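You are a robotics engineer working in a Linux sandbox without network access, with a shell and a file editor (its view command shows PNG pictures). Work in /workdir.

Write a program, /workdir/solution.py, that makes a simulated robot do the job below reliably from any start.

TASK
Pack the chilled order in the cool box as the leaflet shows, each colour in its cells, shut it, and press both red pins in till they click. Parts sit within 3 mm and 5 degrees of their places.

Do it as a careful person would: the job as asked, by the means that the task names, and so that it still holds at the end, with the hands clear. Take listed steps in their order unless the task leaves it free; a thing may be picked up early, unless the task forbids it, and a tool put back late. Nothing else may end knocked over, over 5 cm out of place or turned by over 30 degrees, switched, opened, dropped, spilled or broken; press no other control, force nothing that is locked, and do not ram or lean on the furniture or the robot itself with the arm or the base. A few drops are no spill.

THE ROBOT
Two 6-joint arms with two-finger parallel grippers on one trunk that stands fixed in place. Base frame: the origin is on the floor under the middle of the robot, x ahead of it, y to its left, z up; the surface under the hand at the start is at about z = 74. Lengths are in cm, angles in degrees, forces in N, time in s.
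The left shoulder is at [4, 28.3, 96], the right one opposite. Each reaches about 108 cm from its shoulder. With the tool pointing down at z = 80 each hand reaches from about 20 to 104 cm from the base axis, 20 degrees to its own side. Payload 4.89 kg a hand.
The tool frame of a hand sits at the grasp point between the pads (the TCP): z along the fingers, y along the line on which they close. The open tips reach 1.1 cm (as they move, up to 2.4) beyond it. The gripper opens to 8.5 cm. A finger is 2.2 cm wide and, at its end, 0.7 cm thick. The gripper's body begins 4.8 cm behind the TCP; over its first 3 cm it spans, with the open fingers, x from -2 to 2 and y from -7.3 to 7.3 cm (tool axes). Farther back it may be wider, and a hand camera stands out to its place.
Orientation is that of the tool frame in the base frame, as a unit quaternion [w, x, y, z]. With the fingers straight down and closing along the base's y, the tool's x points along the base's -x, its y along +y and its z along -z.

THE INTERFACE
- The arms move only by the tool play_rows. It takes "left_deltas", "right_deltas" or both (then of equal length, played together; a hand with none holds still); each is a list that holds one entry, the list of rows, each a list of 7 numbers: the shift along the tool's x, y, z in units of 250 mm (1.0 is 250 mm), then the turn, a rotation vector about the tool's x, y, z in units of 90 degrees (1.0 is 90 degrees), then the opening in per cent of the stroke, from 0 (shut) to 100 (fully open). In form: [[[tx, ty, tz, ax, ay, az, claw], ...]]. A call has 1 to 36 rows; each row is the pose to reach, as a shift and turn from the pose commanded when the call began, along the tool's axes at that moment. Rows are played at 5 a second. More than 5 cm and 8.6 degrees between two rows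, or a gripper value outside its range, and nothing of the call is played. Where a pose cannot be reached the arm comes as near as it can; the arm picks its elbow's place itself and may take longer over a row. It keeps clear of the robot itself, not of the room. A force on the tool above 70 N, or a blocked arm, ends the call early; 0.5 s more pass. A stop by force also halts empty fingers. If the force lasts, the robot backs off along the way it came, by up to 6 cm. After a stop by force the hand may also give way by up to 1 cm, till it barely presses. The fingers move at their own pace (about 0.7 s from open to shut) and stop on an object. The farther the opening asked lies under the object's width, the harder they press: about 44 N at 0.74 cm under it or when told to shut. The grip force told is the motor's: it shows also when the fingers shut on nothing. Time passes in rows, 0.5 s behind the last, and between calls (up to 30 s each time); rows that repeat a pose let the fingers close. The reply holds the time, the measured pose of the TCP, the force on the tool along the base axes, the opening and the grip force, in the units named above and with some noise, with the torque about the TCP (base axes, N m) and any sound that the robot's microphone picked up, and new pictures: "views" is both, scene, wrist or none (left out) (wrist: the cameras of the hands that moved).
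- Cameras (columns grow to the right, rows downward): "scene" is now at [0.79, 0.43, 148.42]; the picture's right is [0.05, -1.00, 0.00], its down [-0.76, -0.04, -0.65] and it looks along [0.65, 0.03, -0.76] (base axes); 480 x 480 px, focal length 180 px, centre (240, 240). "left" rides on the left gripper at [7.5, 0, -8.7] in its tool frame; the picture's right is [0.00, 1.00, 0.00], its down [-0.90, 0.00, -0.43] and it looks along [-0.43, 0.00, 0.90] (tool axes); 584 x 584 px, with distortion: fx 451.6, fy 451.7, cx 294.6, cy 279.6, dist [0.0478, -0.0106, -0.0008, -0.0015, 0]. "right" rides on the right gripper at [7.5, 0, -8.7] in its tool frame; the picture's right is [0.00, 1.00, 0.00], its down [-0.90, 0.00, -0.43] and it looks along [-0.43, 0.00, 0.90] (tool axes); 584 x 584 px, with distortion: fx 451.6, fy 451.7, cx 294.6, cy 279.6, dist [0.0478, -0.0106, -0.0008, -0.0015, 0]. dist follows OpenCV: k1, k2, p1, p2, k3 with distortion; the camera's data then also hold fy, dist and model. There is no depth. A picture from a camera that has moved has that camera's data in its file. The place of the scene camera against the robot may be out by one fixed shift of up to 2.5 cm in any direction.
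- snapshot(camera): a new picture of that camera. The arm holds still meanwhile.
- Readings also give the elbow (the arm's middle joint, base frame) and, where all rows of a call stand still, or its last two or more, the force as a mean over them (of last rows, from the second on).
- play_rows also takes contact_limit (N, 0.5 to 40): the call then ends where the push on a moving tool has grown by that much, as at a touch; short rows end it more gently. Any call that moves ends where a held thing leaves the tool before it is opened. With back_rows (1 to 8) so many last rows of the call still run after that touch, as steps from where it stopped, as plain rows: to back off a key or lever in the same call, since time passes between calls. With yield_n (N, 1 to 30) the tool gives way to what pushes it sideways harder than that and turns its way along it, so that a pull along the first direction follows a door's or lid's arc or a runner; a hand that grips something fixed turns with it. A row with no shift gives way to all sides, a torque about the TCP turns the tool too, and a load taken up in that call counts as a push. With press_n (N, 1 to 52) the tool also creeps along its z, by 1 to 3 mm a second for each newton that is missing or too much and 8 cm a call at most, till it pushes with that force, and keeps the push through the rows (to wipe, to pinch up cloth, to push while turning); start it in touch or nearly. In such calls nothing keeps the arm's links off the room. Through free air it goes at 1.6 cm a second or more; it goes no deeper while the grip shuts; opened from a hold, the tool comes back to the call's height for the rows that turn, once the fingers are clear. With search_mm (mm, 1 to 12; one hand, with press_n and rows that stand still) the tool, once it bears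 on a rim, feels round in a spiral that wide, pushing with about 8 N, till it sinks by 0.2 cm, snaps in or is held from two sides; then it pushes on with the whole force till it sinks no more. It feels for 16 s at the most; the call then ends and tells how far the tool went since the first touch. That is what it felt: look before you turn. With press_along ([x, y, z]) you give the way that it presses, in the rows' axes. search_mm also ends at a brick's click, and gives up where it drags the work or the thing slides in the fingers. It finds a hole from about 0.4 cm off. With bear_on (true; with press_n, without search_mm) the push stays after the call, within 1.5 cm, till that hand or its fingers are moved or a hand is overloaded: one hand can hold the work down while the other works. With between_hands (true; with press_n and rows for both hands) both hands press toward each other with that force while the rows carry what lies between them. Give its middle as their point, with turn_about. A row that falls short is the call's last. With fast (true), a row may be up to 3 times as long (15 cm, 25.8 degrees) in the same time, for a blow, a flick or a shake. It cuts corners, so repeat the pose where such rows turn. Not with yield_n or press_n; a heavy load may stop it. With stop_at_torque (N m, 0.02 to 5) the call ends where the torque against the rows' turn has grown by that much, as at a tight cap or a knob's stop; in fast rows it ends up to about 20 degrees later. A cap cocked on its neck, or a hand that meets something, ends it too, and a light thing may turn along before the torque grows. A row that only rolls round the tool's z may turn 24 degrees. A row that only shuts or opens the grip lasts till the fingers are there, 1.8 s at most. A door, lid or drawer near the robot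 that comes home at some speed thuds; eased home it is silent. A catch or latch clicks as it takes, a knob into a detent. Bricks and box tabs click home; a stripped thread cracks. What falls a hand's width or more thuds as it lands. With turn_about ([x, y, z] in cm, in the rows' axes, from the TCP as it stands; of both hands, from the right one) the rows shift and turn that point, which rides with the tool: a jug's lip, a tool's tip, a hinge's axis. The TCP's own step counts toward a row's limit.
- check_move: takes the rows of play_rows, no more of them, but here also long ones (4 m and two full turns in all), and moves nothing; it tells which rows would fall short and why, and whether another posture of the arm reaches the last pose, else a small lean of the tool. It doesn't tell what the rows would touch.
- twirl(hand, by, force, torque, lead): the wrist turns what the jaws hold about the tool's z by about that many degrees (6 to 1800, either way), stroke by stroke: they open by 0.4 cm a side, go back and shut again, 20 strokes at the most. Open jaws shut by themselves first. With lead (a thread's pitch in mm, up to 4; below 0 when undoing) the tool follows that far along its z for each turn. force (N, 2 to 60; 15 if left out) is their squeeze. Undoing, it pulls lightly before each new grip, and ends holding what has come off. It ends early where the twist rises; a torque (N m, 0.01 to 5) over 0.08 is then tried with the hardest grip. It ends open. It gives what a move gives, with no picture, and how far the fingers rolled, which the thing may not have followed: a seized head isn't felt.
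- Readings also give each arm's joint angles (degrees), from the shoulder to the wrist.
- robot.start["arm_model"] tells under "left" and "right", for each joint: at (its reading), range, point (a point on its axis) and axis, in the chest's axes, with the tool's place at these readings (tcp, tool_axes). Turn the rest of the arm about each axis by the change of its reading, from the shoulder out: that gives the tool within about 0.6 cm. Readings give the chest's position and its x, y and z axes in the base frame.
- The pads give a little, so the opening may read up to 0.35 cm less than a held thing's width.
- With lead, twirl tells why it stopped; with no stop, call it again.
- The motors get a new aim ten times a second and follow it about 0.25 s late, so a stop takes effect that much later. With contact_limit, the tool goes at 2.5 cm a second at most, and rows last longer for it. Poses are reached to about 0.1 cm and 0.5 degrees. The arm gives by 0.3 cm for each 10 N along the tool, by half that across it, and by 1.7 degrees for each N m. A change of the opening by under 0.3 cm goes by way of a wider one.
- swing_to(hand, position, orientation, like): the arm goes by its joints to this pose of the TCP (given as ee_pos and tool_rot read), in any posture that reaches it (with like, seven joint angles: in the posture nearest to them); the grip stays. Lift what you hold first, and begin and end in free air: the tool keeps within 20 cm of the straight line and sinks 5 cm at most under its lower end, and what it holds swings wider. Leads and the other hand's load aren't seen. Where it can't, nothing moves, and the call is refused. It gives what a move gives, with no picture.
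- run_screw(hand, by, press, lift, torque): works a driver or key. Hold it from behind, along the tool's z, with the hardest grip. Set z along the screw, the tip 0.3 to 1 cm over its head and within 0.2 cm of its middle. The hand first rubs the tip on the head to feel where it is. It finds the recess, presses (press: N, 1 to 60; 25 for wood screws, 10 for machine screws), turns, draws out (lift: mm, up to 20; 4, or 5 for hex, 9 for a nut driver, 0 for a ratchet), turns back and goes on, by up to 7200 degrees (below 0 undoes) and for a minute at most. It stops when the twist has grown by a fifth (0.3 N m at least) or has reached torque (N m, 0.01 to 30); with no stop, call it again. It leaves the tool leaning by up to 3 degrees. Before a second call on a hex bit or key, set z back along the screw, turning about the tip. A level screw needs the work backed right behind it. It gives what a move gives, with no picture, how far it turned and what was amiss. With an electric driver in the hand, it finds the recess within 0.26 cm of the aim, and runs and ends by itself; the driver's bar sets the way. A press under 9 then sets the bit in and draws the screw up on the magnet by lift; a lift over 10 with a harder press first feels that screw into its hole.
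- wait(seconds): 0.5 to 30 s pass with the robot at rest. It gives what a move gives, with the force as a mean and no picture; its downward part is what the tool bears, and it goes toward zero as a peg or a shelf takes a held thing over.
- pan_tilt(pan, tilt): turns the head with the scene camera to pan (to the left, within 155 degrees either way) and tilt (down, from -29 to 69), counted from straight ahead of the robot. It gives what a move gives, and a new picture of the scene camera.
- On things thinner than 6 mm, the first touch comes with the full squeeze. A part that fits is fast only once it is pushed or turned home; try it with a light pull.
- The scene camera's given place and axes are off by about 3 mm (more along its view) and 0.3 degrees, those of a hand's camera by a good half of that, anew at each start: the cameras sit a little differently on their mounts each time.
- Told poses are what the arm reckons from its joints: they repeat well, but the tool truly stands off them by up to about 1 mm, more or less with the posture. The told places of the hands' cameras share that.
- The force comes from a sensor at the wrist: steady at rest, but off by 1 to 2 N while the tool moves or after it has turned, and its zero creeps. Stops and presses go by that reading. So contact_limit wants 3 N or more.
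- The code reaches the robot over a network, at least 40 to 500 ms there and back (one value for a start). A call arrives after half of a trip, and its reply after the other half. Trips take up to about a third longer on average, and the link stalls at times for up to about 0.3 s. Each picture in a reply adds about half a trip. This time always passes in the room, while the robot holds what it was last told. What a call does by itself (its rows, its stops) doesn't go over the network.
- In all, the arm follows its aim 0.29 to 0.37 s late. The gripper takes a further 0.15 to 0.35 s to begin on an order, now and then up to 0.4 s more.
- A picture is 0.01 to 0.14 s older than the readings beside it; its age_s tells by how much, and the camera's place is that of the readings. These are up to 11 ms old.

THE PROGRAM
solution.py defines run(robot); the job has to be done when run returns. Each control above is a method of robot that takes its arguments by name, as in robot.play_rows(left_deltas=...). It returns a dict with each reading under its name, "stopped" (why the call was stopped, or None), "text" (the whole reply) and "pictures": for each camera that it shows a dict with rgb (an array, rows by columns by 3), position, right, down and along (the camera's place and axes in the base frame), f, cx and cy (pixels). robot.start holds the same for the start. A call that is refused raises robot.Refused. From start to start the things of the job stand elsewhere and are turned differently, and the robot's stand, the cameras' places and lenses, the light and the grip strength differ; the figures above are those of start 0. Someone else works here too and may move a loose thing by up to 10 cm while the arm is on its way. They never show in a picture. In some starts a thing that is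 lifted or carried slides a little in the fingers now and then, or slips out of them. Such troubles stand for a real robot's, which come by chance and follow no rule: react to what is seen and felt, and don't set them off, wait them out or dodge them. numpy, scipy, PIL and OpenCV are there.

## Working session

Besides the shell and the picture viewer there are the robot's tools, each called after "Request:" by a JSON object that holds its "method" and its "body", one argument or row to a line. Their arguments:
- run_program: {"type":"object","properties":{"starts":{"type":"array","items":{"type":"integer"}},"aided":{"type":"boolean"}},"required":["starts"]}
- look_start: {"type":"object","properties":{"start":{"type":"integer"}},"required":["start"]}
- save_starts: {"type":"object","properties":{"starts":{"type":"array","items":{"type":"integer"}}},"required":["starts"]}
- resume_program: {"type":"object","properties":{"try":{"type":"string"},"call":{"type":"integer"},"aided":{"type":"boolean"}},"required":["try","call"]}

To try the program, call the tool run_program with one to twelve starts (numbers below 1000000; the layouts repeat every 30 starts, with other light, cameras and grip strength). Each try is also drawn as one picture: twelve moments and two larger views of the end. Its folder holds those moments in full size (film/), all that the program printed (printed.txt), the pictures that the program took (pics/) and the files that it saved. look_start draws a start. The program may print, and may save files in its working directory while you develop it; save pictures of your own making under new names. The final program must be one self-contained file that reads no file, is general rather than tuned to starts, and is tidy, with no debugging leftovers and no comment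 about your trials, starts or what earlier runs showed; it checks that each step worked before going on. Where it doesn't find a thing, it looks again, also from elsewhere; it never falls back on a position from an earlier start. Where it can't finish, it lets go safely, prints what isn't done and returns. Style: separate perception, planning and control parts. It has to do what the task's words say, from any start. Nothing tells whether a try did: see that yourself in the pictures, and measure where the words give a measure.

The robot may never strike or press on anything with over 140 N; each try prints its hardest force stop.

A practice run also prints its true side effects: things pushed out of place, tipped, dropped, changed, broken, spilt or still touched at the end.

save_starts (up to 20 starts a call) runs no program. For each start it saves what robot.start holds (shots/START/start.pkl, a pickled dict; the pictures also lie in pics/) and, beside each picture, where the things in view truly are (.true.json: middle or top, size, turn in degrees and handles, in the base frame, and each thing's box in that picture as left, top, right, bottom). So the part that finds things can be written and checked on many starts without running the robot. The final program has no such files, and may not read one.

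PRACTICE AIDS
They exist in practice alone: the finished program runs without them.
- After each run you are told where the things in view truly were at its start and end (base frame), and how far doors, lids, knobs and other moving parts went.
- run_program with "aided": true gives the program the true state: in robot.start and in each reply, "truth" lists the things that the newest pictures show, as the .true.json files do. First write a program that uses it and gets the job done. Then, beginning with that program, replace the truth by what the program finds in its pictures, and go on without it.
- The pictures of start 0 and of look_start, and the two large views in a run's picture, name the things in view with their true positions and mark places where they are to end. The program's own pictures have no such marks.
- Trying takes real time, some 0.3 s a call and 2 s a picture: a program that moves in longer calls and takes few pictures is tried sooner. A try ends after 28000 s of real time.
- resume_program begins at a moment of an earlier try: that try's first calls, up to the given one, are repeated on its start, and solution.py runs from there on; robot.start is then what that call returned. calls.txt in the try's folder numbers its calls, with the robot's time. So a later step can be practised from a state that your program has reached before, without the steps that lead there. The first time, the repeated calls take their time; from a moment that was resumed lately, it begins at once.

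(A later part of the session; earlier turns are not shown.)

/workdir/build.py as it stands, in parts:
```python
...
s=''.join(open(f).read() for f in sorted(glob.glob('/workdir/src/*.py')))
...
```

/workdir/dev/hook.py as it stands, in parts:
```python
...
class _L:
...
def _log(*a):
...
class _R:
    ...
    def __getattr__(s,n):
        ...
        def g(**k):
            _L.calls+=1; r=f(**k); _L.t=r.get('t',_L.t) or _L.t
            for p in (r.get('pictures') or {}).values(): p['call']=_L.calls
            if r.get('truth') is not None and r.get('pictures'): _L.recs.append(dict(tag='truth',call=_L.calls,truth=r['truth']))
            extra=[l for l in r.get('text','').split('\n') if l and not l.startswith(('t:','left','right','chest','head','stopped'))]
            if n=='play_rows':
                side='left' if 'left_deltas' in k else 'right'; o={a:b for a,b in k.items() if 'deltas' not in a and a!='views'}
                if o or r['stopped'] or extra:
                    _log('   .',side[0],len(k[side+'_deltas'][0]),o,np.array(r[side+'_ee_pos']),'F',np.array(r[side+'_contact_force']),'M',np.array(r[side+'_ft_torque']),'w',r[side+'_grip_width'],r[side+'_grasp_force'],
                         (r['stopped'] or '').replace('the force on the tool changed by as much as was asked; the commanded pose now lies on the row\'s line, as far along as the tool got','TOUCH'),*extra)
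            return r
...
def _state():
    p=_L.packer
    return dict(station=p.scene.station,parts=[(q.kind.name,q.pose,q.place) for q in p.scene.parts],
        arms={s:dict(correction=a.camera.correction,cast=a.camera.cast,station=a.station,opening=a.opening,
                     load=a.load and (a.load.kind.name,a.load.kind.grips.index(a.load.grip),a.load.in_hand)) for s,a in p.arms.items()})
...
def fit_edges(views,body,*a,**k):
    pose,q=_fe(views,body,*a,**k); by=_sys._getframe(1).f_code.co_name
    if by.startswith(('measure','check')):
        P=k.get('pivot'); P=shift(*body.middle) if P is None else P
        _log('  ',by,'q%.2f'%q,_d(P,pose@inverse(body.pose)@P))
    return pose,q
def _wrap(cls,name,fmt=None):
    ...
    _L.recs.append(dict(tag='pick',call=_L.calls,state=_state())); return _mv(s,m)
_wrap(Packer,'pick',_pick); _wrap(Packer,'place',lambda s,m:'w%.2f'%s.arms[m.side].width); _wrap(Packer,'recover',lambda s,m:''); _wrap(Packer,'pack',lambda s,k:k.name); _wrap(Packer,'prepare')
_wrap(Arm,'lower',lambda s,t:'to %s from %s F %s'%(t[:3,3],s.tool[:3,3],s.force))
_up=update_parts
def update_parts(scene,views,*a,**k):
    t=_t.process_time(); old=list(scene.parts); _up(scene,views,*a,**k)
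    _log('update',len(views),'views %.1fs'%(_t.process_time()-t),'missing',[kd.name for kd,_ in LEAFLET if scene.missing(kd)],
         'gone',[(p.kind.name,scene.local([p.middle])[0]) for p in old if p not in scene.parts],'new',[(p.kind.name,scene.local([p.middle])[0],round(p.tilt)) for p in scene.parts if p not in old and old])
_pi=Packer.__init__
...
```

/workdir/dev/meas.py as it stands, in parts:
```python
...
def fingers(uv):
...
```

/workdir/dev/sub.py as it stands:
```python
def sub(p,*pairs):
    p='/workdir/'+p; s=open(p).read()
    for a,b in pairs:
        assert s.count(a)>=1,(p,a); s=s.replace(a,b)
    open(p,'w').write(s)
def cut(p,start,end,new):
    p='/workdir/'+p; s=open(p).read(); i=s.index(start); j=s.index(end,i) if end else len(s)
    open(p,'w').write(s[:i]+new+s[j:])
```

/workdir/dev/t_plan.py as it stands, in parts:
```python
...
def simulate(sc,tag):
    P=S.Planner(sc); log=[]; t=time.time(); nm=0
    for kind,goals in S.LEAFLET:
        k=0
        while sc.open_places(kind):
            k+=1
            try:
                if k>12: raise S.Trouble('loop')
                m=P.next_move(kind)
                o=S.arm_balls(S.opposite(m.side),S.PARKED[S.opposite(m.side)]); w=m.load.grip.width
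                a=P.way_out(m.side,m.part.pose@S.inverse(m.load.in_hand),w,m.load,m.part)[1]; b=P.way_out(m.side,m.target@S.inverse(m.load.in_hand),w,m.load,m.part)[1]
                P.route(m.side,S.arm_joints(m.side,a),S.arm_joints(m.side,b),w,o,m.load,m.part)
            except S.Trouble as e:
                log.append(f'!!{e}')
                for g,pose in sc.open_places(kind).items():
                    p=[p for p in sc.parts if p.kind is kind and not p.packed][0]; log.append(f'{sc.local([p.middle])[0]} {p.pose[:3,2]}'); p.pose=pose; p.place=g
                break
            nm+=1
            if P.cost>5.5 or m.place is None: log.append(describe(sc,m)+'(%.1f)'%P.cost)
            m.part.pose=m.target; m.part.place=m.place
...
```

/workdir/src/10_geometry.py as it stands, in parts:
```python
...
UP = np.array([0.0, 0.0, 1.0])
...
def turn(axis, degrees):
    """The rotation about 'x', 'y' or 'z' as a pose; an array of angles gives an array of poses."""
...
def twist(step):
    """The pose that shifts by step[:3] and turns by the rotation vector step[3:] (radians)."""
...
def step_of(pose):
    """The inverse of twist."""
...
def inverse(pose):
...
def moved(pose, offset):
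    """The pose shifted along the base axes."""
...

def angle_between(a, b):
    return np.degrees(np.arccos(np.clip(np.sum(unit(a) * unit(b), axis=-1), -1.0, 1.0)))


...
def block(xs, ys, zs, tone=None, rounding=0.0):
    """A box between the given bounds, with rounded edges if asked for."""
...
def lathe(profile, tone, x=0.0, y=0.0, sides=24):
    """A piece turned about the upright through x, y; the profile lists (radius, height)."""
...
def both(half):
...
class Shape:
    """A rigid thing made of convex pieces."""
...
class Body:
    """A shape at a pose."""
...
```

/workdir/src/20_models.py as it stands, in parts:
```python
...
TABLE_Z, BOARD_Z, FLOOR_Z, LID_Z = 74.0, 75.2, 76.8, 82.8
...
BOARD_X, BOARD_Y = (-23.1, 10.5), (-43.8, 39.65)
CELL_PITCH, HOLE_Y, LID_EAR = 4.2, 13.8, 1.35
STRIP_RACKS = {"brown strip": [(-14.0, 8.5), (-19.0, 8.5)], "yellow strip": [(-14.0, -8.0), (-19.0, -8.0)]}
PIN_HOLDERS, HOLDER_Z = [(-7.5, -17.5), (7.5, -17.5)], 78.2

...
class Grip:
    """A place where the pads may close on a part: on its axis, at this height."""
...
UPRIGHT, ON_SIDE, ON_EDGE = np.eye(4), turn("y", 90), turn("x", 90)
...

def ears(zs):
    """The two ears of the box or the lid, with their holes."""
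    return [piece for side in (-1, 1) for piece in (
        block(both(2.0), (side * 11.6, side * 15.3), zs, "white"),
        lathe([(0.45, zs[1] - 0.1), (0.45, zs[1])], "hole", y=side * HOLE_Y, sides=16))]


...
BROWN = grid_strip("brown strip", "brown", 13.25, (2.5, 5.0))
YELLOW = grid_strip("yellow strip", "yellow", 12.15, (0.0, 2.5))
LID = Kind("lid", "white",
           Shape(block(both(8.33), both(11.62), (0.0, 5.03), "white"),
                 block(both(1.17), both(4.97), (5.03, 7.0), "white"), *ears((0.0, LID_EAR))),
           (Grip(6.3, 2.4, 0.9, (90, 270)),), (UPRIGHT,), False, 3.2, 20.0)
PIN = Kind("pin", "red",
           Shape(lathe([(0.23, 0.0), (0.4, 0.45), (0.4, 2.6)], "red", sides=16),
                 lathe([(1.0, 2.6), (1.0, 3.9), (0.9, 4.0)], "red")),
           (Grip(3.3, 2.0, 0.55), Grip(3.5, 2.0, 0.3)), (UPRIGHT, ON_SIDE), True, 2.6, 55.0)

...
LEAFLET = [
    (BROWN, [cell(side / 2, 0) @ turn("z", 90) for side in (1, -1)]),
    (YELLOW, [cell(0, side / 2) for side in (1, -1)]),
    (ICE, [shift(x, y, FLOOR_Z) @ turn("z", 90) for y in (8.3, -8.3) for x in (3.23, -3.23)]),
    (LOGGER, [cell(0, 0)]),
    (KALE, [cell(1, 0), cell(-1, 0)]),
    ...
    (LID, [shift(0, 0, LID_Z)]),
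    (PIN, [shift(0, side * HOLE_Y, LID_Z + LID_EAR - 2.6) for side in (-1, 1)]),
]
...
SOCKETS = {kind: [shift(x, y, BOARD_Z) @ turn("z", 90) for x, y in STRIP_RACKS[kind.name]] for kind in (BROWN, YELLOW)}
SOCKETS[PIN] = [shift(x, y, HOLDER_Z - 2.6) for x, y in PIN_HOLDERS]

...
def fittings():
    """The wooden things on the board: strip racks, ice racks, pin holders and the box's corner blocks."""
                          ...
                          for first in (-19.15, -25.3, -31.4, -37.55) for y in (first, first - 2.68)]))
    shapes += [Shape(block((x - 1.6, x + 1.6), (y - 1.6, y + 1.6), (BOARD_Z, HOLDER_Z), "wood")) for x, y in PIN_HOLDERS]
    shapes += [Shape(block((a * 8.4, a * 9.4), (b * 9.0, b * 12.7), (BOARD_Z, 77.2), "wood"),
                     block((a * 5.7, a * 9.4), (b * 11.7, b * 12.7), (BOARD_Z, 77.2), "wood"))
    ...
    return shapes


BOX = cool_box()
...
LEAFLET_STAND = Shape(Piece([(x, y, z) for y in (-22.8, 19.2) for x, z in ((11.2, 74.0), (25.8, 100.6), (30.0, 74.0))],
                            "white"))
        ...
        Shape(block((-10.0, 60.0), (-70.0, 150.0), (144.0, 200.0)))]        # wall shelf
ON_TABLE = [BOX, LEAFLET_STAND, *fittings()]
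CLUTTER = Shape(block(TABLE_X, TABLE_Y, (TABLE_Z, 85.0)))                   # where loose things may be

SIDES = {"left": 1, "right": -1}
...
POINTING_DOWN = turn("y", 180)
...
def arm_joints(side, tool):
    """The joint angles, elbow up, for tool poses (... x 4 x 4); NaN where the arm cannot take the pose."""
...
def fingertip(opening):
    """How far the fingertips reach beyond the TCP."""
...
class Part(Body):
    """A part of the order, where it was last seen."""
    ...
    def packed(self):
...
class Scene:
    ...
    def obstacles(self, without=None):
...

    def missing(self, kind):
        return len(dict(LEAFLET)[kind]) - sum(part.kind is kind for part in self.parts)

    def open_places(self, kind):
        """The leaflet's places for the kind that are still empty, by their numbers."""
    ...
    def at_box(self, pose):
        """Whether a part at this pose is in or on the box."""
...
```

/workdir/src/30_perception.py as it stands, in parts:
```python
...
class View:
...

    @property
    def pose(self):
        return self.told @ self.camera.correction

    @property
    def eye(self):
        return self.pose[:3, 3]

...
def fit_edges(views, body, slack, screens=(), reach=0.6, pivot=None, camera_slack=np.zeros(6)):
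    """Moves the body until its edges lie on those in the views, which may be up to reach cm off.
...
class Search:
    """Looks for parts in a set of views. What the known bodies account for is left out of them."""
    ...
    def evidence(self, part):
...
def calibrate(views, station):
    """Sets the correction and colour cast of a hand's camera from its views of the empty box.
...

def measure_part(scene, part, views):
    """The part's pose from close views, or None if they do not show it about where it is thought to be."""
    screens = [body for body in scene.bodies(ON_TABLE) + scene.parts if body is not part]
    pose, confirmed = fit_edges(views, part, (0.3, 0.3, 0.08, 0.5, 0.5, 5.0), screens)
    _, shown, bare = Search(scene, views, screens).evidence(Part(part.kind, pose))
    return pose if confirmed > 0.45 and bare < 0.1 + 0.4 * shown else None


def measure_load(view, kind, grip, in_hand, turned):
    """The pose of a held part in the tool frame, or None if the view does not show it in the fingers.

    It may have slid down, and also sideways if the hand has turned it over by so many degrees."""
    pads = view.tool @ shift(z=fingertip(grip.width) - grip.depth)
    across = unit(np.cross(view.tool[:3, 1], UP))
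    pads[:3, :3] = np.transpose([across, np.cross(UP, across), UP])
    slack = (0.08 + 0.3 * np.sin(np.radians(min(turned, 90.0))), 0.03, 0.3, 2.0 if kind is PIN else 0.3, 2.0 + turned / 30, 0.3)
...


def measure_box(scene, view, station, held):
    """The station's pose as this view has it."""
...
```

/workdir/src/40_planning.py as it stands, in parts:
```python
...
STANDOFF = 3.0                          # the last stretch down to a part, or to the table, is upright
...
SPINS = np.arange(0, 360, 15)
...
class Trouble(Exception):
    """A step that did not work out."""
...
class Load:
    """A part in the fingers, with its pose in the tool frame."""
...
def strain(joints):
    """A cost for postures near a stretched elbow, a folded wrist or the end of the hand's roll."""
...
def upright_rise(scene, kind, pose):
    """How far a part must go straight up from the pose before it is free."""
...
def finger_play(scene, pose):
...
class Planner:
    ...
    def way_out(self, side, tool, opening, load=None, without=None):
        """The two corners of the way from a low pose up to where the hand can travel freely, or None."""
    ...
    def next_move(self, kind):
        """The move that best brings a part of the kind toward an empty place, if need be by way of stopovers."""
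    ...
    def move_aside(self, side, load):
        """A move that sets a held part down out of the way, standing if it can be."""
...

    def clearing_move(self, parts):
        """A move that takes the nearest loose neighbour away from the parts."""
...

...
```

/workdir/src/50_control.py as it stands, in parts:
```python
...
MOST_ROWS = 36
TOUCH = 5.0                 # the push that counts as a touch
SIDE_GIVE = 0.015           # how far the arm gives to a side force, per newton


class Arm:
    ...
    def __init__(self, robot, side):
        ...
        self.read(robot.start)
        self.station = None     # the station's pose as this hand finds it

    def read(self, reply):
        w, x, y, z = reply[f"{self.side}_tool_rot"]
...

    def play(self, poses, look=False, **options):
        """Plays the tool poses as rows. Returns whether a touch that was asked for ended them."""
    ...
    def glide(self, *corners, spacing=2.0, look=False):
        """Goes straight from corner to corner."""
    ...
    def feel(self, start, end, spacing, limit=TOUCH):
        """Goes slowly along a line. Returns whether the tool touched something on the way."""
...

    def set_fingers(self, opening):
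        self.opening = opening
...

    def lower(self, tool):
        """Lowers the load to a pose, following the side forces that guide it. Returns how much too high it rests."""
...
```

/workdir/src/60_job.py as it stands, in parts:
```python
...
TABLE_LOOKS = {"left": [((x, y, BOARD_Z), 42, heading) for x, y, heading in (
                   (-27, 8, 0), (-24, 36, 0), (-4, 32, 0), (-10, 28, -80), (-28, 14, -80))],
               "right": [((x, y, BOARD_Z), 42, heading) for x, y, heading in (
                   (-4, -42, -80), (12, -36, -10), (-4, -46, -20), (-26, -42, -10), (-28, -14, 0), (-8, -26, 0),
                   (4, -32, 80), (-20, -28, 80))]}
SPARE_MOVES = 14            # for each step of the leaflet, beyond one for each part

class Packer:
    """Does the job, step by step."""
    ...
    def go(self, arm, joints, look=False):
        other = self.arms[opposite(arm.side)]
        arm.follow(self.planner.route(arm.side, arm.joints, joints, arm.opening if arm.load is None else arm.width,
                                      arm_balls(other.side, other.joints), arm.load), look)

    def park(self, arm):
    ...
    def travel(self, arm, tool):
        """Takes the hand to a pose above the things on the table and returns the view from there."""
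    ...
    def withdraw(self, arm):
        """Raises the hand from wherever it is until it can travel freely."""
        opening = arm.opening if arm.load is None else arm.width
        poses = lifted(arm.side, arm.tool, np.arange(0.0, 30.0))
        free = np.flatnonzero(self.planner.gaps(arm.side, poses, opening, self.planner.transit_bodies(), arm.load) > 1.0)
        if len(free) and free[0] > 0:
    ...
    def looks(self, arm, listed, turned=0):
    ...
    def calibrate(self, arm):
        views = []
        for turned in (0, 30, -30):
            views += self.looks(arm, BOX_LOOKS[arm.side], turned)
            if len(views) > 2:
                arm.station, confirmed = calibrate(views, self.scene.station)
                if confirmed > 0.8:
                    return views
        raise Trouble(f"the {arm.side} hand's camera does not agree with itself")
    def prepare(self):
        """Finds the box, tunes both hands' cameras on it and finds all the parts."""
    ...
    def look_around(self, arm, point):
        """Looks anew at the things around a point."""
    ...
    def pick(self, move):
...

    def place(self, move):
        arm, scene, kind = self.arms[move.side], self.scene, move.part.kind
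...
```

View /tmp/a.png

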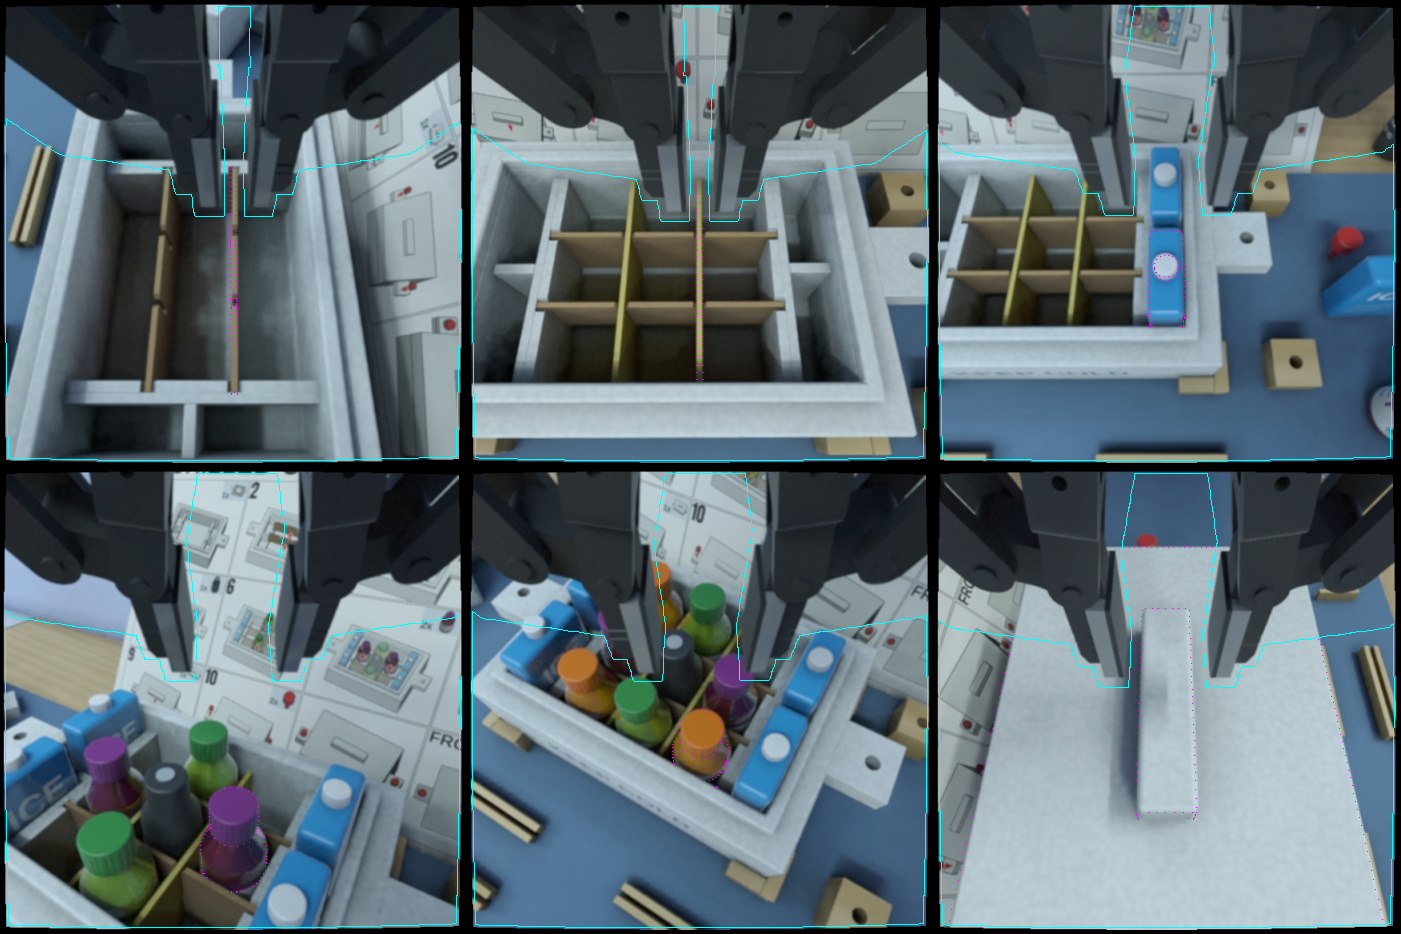

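```bash
cd /workdir/dev && . ./env.sh && python3 - <<'E'
from sub import *
# ---- models
sub('src/20_models.py',
('''def ears(zs):
    """The two ears of the box or the lid, with their holes."""
    return [piece for side in (-1, 1) for piece in (
        block(both(2.0), (side * 11.6, side * 15.3), zs, "white"),
        lathe([(0.45, zs[1] - 0.1), (0.45, zs[1])], "hole", y=side * HOLE_Y, sides=16))]
''','''def hole(x, y, z):
    return lathe([(0.45, z - 0.02), (0.45, z)], "hole", x, y, sides=16)


def ears(zs):
    """The two ears of the box or the lid, with their holes."""
    return [piece for side in (-1, 1) for piece in (block(both(2.0), (side * 11.6, side * 15.3), zs, "white"),
                                                    hole(0.0, side * HOLE_Y, zs[1]))]
'''),
('(Grip(3.3, 2.0, 0.55), Grip(3.5, 2.0, 0.3)), (UPRIGHT, ON_SIDE), True, 2.6, 55.0)','(Grip(3.2, 2.0, 0.8), Grip(3.3, 2.0, 0.55), Grip(3.5, 2.0, 0.3)), (UPRIGHT, ON_SIDE), True, 2.6, 55.0)'),
('LID_Z + LID_EAR - 2.6)','LID_Z + LID_EAR - PIN.entry + PIN_TRAVEL)'),
('CELL_PITCH, HOLE_Y, LID_EAR = 4.2, 13.8, 1.35\n','CELL_PITCH, HOLE_Y, LID_EAR = 4.2, 13.8, 1.35\nPIN_TRAVEL = 1.0            # from where a pin rests in its hole to where it is pressed home\n'),
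('HOLDER_Z - 2.6','HOLDER_Z - PIN.entry'),
('''    shapes += [Shape(block((x - 1.6, x + 1.6), (y - 1.6, y + 1.6), (BOARD_Z, HOLDER_Z), "wood")) for x, y in PIN_HOLDERS]
''','''    shapes += [Shape(block((x - 1.6, x + 1.6), (y - 1.6, y + 1.6), (BOARD_Z, HOLDER_Z), "wood"), hole(x, y, HOLDER_Z))
               for x, y in PIN_HOLDERS]
'''),
('ON_TABLE = [BOX, LEAFLET_STAND, *fittings()]\n','FITTINGS = fittings()\nON_TABLE = [BOX, LEAFLET_STAND, *FITTINGS]\nLID_HOLES = [Shape(hole(0.0, side * HOLE_Y, LID_Z + LID_EAR)) for side in (-1, 1)]\n'),
('''    def missing(self, kind):''','''    def screens(self, without=None):
        return [body for body in self.bodies(ON_TABLE) + self.parts if body is not without]

    def landmark(self, kind, pose):
        """The box, hole or rack into which a part goes to take this pose; None if it goes onto the table."""
        if self.at_box(pose) and kind is not PIN:
            return Body(BOX, self.station)
        if kind in SOCKETS and pose[2, 2] > 0.9:
            return min(self.bodies(FITTINGS + LID_HOLES), key=lambda body: np.linalg.norm(body.middle - pose[:3, 3]))
        return None

    def next_kind(self):
        """The kind of part that the leaflet asks for next; None when all are packed."""
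        return next((kind for kind, _ in LEAFLET if self.open_places(kind)), None)

    def missing(self, kind):'''))
# ---- perception
cut('src/30_perception.py','def measure_part','def measure_load','''def measure_part(scene, part, views):
    """The part's pose from close views, or None if they do not show it about where it is thought to be."""
    pose, confirmed = fit_edges(views, part, (0.3, 0.3, 0.08, 0.5, 0.5, 5.0), scene.screens(part))
    _, shown, bare = Search(scene, views, scene.screens(part)).evidence(Part(part.kind, pose))
    return pose if confirmed > 0.45 and bare < 0.1 + 0.4 * shown else None


def is_seated(scene, part, views):
    """Whether the views show a part sitting in its place."""
    pose, confirmed = fit_edges(views, part, (0.3, 0.3, 0.3, 3.0, 3.0, 3.0), scene.screens(part), 0.5)
    found = Part(part.kind, pose)
    return confirmed > 0.55 and np.linalg.norm(found.middle - part.middle) < 0.45 and found.tilt < 5.0


''')
cut('src/30_perception.py','def measure_box',None,'''def measure_landmark(scene, view, landmark, held):
    """By how much the landmark stands off its supposed pose for the hand that has this view, as a motion."""
    screens = [body for body in scene.screens() if body.shape is not landmark.shape] + [held]
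    pose, confirmed = fit_edges([view], landmark, (0.12, 0.12, 0.04, 0.0, 0.0, 0.25), screens, 0.3)
    return pose @ inverse(landmark.pose) if confirmed > 0.6 else np.eye(4)


''')
# ---- planning
sub('src/40_planning.py',('''    def clearing_move(self, parts):''','''    def press_pose(self, pin):
        """The hand, and its pose, whose shut fingers best rest on a pin's head."""
        tools = moved(pin.pose, (PIN.shape.high[2] + fingertip(0.0)) * UP) @ turn("z", SPINS) @ POINTING_DOWN
        bodies = self.scene.obstacles(pin)
        cost = np.array([np.where(gaps > 0.3, strain(arm_joints(side, tools)) - gaps, np.inf) for side in SIDES
                         for gaps in [self.gaps(side, moved(tools, -2 * PIN_TRAVEL * UP), 0.0, bodies)]])
        if np.isinf(cost.min()):
            raise Trouble("no hand can get at a pin")
        side, spin = np.unravel_index(np.argmin(cost), cost.shape)
        return list(SIDES)[side], tools[spin]

    def clearing_move(self, parts):'''),
('moved(tools, -2 * PIN_TRAVEL * UP)','moved(tools, -PIN_TRAVEL * UP)'))
# ---- control
sub('src/50_control.py',('''TOUCH = 5.0                 # the push that counts as a touch
SIDE_GIVE = 0.015           # how far the arm gives to a side force, per newton
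''','''TOUCH, FIRM, CLICK_PUSH = 5.0, 11.0, 38.0       # pushes that end a descent, seat a part, and press a pin home
SEATED = 0.6                                    # how much higher than reckoned a part may rest and yet be down
'''),("        self.station = None     # the station's pose as this hand finds it\n",""),
('''    def set_fingers(self''','''    def sink(self, height, limit, spacing=0.25):
        """Goes straight down toward a height. Returns whether the tool touched something on the way."""
        return self.feel(self.tool, at_height(self.tool, height), spacing, limit)

    def set_fingers(self'''),
('''    def read(self, reply):''','''    @property
    def spread(self):
        """How far apart the fingers are, or soon will be."""
        return self.opening if self.load is None else self.load.grip.width

    def read(self, reply):'''))
cut('src/50_control.py','    def lower(self',None,'''    def insert(self, tool, firmly):
        """Lowers the load into its place, feeling around for it if need be. Returns whether it went down."""
        height = tool[2, 3]
        self.feel(at_height(tool, self.tool[2, 3]), at_height(tool, height - 0.9), 0.25)
        if self.tool[2, 3] > height + SEATED:
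            self.sink(height - 0.9, FIRM)
        if self.tool[2, 3] > height + SEATED:
            self.play([self.tool] * 3, press_n=FIRM, search_mm=3.0, press_along=(-UP @ self.tool[:3, :3]).tolist())
        elif firmly:
            self.sink(self.tool[2, 3] - 0.8, FIRM)
        return abs(self.tool[2, 3] - height) < SEATED


''')
sub('src/10_geometry.py',('def angle_between','''def at_height(pose, z):
    return moved(pose, (z - pose[2, 3]) * UP)


def angle_between'''))
sub('src/60_job.py',('arm.opening if arm.load is None else arm.width,\n                                      arm_balls','arm.spread, arm_balls'),
('''        opening = arm.opening if arm.load is None else arm.width
''',''),('poses, opening, self.planner','poses, arm.spread, self.planner'),
('SPARE_MOVES = 14            # for each step of the leaflet, beyond one for each part','MOST_MOVES, MOST_SETBACKS = 70, 8               # in all, and in a row without a part getting packed'),
('''                arm.station, confirmed = calibrate(views, self.scene.station)
                if confirmed > 0.8:
                    return views''','''                station, confirmed = calibrate(views, self.scene.station)
                if confirmed > 0.8:
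                    return station, views'''),
('''        views = []
        for arm in (left, right):
            views += self.calibrate(arm) + self.looks(arm, TABLE_LOOKS[arm.side])
        self.scene.station = left.station @ twist(step_of(inverse(left.station) @ right.station) / 2)
''','''        stations, views = [], []
        for arm in (left, right):
            station, box_views = self.calibrate(arm)
            stations.append(station)
            views += box_views + self.looks(arm, TABLE_LOOKS[arm.side])
        self.scene.station = twist(np.mean([step_of(station) for station in stations], axis=0))
'''))
cut('src/60_job.py','    def place(self',None,'''    def hover(self, move):
        """Carries the load to just over its target. Returns the tool's pose at the target, and the one to leave by."""
        arm, scene, load = self.arms[move.side], self.scene, self.arms[move.side].load
        _, top = self.way_out(arm, move.target @ inverse(load.in_hand), arm.spread, load)
        view = self.travel(arm, top)
        in_hand = measure_load(view, load.kind, load.grip, load.in_hand, move.part.tilt)
        if in_hand is not None:
            arm.load = Load(load.kind, load.grip, in_hand)
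        tool = move.target @ inverse(arm.load.in_hand)
        landmark = scene.landmark(load.kind, move.target)
        if landmark is not None:
            if in_hand is None:
                raise Trouble(f"the {load.kind.name} has turned in the fingers")
            tool = measure_landmark(scene, view, landmark, Body(load.kind.shape, arm.tool @ in_hand)) @ tool
        corner = moved(tool, upright_rise(scene, load.kind, move.target) * UP)
        arm.glide(at_height(corner, max(corner[2, 3], top[2, 3] - 1.0)), corner)
        return tool, top

    def place(self, move):
        """Puts the load down at its target and checks that a packed part sits right."""
        arm, kind = self.arms[move.side], move.part.kind
        for _ in range(3):
            tool, top = self.hover(move)
            if self.scene.landmark(kind, move.target) is None:
                arm.sink(tool[2, 3] - 2.0, TOUCH)
                break
            if arm.insert(tool, firmly=kind in (BROWN, YELLOW, LID)):
                break
            self.withdraw(arm)
        else:
            raise Trouble(f"the {kind.name} did not go down into its place")
        part = self.release(arm, move.target)
        arm.glide(moved(arm.tool, STANDOFF * UP), top, look=move.place is not None)
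        if move.place is not None and not is_seated(self.scene, part, [arm.view()]):
            raise Trouble(f"the {kind.name} does not sit right")
        part.place = move.place

    def release(self, arm, pose):
        part = Part(arm.load.kind, pose)
        arm.set_fingers(arm.load.grip.width + finger_play(self.scene, pose))
        arm.load = None
        self.scene.parts.append(part)
        return part

    def free_hand(self, arm):
        """Raises the hand after something went wrong; what it still holds is set down out of the way."""
        if arm.load is not None:
            arm.set_fingers(0.0)
            if arm.width < arm.load.grip.width / 2:
                arm.load = None
        self.withdraw(arm)
        if arm.load is not None:
            self.place(self.planner.move_aside(arm.side, arm.load))

    def recover(self, arm):
        point = arm.tool[:3, 3] * (1, 1, 0) + BOARD_Z * UP
        self.free_hand(arm)
        self.look_around(arm, point)

    # ---- the steps of the job

    def pack(self):
        """Brings the parts into their places in the leaflet's order."""
        setbacks = 0
        for _ in range(MOST_MOVES):
            kind = self.scene.next_kind()
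            if kind is None:
                return
            move = self.planner.next_move(kind)
            try:
                self.pick(move)
                self.place(move)
                setbacks *= move.place is None
            except Trouble as trouble:
                setbacks += 1
                if setbacks == MOST_SETBACKS:
                    raise
                print(f"Looking again, as {trouble}.")
                self.recover(self.arms[move.side])
        raise Trouble("the parts keep getting out of place")

    def press(self, pin):
        """Presses a pin home with shut fingers."""
        side, tool = self.planner.press_pose(pin)
        arm = self.arms[side]
        arm.opening = 0.0
        _, top = self.way_out(arm, tool, 0.0, None, pin)
        self.travel(arm, top)
        for _ in range(2):
            arm.glide(moved(tool, UP))
            arm.sink(tool[2, 3] - PIN_TRAVEL - 1.3, CLICK_PUSH, 0.15)
            print(arm.reply["text"][-100:], list(arm.reply))
        arm.glide(top, look=True)
        arm.view()

    def finish(self):
        for arm in self.arms.values():
            self.free_hand(arm)
        for arm in self.arms.values():
            self.park(arm)


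def run(robot):
    packer = Packer(robot)
    try:
        packer.prepare()
        packer.pack()
        for pin in [part for part in packer.scene.parts if part.kind is PIN]:
            packer.press(pin)
    except Trouble as trouble:
        print(f"Not done: {trouble}.")
    packer.finish()
''')
sub('src/60_job.py',('            print(arm.reply["text"][-100:], list(arm.reply))\n',''))
sub('dev/hook.py',('station=a.station,',''),("_wrap(Packer,'pack',lambda s,k:k.name);","_wrap(Packer,'press',lambda s,k:k.pose[:3,3]);"),
("_wrap(Arm,'lower',lambda s,t:'to %s from %s F %s'%(t[:3,3],s.tool[:3,3],s.force))","_wrap(Arm,'insert',lambda s,t,firmly:'to %s from %s'%(t[:3,3],s.tool[:3,3]))"),
("by.startswith(('measure','check'))","by.startswith(('measure','is_')) "),
("            if n=='play_rows':","            if extra and not getattr(_L,'keys',0): _L.keys=1; _log({a:b for a,b in r.items() if not a.startswith(('left','right','chest','head','text','pictures','truth'))})\n            if n=='play_rows':"),
("_wrap(Packer,'prepare')","""_wrap(Packer,'prepare')
_ml=measure_load
def measure_load(view,kind,grip,in_hand,turned):
    r=_ml(view,kind,grip,in_hand,turned)
    if r is None: _log('   load NONE')
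    else: A,B=view.tool@in_hand,view.tool@r; _log('   load foot',B[:3,3]-A[:3,3],'angle %.1f'%np.degrees(np.linalg.norm(step_of(inverse(A)@B)[3:])))
    return r"""),
("by.startswith(('measure','is_')) ","by.startswith(('measure','is_')) and by!='measure_load'"))
E
cd .. && python3 build.py hook && python3 -c "import solution" && cd dev && sed -i 's/for kind,goals in S.LEAFLET:/for kind,goals in S.LEAFLET:/' t_plan.py && python3 t_plan.py 5
```

```text
5 [74. 12.] 22 t20 ice _L0:38/52>>up(10.3) ice _R0:38/52>>up(10.4)
```

Request:
{"method": "run_program", "body": {
  "starts": [0,1,2,5],
  "aided": true
}}

```text
start 0: the program ran to its end; ended at 1097 s after 367 calls; force stops 0; side effects: none; picture: runs/009_start0/film.png
truly, at the start (base frame, cm): cool box lid middle [55.7, 37.1, 78.8], turned 180.0 degrees; ice block middle [47.8, 5.6, 78.5], turned 44.0 degrees; ice block middle [45.3, -5.6, 76.8], turned -81.0 degrees; ice block middle [91.9, -28.7, 75.0], turned -105.0 degrees; ice block middle [45.8, -14.4, 78.5], turned 177.0 degrees; brown grid strip middle [60.3, 20.5, 77.7], turned -90.0 degrees; yellow grid strip middle [60.3, 4.0, 77.7], turned -90.0 degrees; brown grid strip middle [55.3, 20.5, 77.7], turned -90.0 degrees; yellow grid strip middle [55.3, 4.0, 77.7], turned -90.0 degrees; carrot juice bottle middle [79.6, -12.1, 79.6], turned 158.0 degrees; kale juice bottle middle [72.0, -8.7, 79.6], turned 138.0 degrees; carrot juice bottle middle [52.2, -10.0, 79.6], turned -76.0 degrees; beet juice bottle middle [63.8, -19.7, 79.6], turned 174.0 degrees; temperature logger middle [55.8, -39.7, 75.7], turned -180.0 degrees; beet juice bottle middle [51.8, -21.3, 79.6], turned 39.0 degrees; carrot juice bottle middle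 [75.1, -19.7, 79.6], turned -175.0 degrees
truly, at the end (base frame, cm): cool box lid middle [74.4, 12.1, 86.4], turned 90.0 degrees; seal pin middle [74.4, -1.7, 83.5], turned 160.0 degrees; labelled carton middle [23.0, -65.0, 94.5], turned 178.0 degrees
Looking again, as the right arm stopped: stopped in row 3 (right hand): it sank and bears again, or is held from two sides; the commanded pose is now the measured one.
Looking again, as the right arm stopped: stopped in row 10 (right hand): the held thing left the tool; the commanded pose is now the measured one.
Looking again, as the left arm stopped: stopped in row 10 (left hand): the held thing left the tool; the commanded pose is now the measured one.
Looking again, as the right arm stopped: stopped in row 9 (right hand): the held thing left the tool; the commanded pose is now the measured one.
Looking again, as the left arm stopped: stopped in row 2 (left hand): the held thing left the tool; the commanded pose is now the measured one.
Not done: the left arm fell short.

start 1: the program ran to its end; ended at 956 s after 291 calls; force stops 0; side effects: none; picture: runs/009_start1/film.png
truly, at the start (base frame, cm): cool box lid middle [73.7, 32.3, 78.8], turned -179.0 degrees; ice block middle [67.4, -16.6, 79.7], turned -16.0 degrees; ice block middle [72.3, -40.0, 78.5], turned -68.0 degrees; ice block middle [92.2, -45.3, 75.0], turned -166.0 degrees; ice block middle [61.8, -32.1, 79.7], turned -90.0 degrees; brown grid strip middle [65.3, 15.5, 77.7], turned -90.0 degrees; yellow grid strip middle [65.3, -1.0, 77.7], turned -90.0 degrees; brown grid strip middle [60.3, 15.5, 77.7], turned -90.0 degrees; yellow grid strip middle [60.3, -1.0, 77.7], turned -90.0 degrees; carrot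 juice bottle middle [53.5, -8.9, 78.4], turned 106.0 degrees; kale juice bottle middle [79.1, -33.6, 79.6], turned -62.0 degrees; carrot juice bottle middle [71.4, -23.7, 79.6], turned -90.0 degrees; beet juice bottle middle [92.8, -37.1, 78.4], turned 18.0 degrees; temperature logger middle [49.8, -31.5, 75.7], turned -91.0 degrees; beet juice bottle middle [54.2, -21.7, 78.4], turned 93.0 degrees; carrot juice bottle middle [98.0, -28.1, 75.8], turned 92.0 degrees
truly, at the end (base frame, cm): cool box lid middle [79.4, 7.0, 86.4], turned 90.0 degrees; seal pin middle [79.3, 20.8, 84.5], turned 57.0 degrees; seal pin middle [79.4, -6.8, 83.5], turned 105.0 degrees
Not done: the right arm fell short.

start 2: the program ran to its end; ended at 1085 s after 341 calls; force stops 0; side effects: none; picture: runs/009_start2/film.png
truly, at the start (base frame, cm): cool box lid middle [53.0, 27.3, 78.8], turned -12.0 degrees; ice block middle [37.9, -14.1, 75.0], turned 16.0 degrees; ice block middle [84.1, -29.2, 78.5], turned -80.0 degrees; ice block middle [87.1, -44.9, 75.0], turned -5.0 degrees; ice block middle [49.4, -46.8, 79.7], turned 19.0 degrees; brown grid strip middle [55.3, 5.5, 77.7], turned -90.0 degrees; yellow grid strip middle [55.3, -11.0, 77.7], turned -90.0 degrees; brown grid strip middle [50.3, 5.5, 77.7], turned -90.0 degrees; yellow grid strip middle [50.3, -11.0, 77.7], turned -90.0 degrees; carrot juice bottle middle [46.5, -10.1, 79.6], turned -154.0 degrees; kale juice bottle middle [76.5, -24.6, 79.6], turned -14.0 degrees; carrot juice bottle middle [75.7, -40.8, 79.6], turned -98.0 degrees; beet juice bottle middle [68.7, -43.5, 79.6], turned -109.0 degrees; temperature logger middle [55.2, -39.3, 79.5], turned -17.0 degrees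; beet juice bottle middle [41.8, -29.1, 78.4], turned -40.0 degrees; carrot juice bottle middle [75.8, -33.7, 79.6], turned -90.0 degrees
truly, at the end (base frame, cm): cool box lid middle [69.3, -2.9, 86.4], turned -90.0 degrees; seal pin middle [69.3, 10.8, 83.5], turned 161.0 degrees; seal pin middle [69.2, -16.7, 84.6], turned -106.0 degrees
Looking again, as the right arm stopped: stopped in row 1 (right hand): the held thing left the tool; the commanded pose is now the measured one.
Looking again, as the right arm stopped: stopped in row 3 (right hand): it sank and bears again, or is held from two sides; the commanded pose is now the measured one.
Looking again, as the right arm stopped: stopped in row 9 (right hand): the held thing left the tool; the commanded pose is now the measured one.
Not done: the right arm fell short.

start 5: the program ran to its end; ended at 831 s after 290 calls; force stops 0; side effects: none; picture: runs/009_start5/film.png
truly, at the start (base frame, cm): cool box lid middle [69.4, 49.2, 78.8], turned 98.0 degrees; ice block middle [78.1, -13.5, 79.7], turned -74.0 degrees; ice block middle [70.0, -12.3, 79.7], turned 81.0 degrees; ice block middle [42.6, -4.1, 76.8], turned 99.0 degrees; ice block middle [43.4, 1.4, 76.8], turned -93.0 degrees; brown grid strip middle [60.3, 20.5, 77.7], turned -90.0 degrees; yellow grid strip middle [60.3, 4.0, 77.7], turned -90.0 degrees; brown grid strip middle [55.3, 20.5, 77.7], turned -90.0 degrees; yellow grid strip middle [55.3, 4.0, 77.7], turned -90.0 degrees; carrot juice bottle middle [53.5, -31.6, 79.6], turned -52.0 degrees; kale juice bottle middle [72.0, -36.1, 78.4], turned 179.0 degrees; carrot juice bottle middle [60.8, -19.9, 79.6], turned -18.0 degrees; beet juice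 bottle middle [70.3, -23.5, 79.6], turned -96.0 degrees; temperature logger middle [47.7, -13.1, 78.3], turned -180.0 degrees; beet juice bottle middle [83.2, -31.7, 79.6], turned -175.0 degrees; carrot juice bottle middle [84.1, -19.4, 79.6], turned -115.0 degrees
truly, at the end (base frame, cm): cool box lid middle [74.3, 12.0, 86.4], turned -90.0 degrees; seal pin middle [74.3, -1.9, 83.5], turned -168.0 degrees; labelled carton middle [23.0, -65.0, 94.5], turned 178.0 degrees
Looking again, as the right arm stopped: stopped in row 3 (right hand): it sank and bears again, or is held from two sides; the commanded pose is now the measured one.
Not done: the left arm fell short.
```

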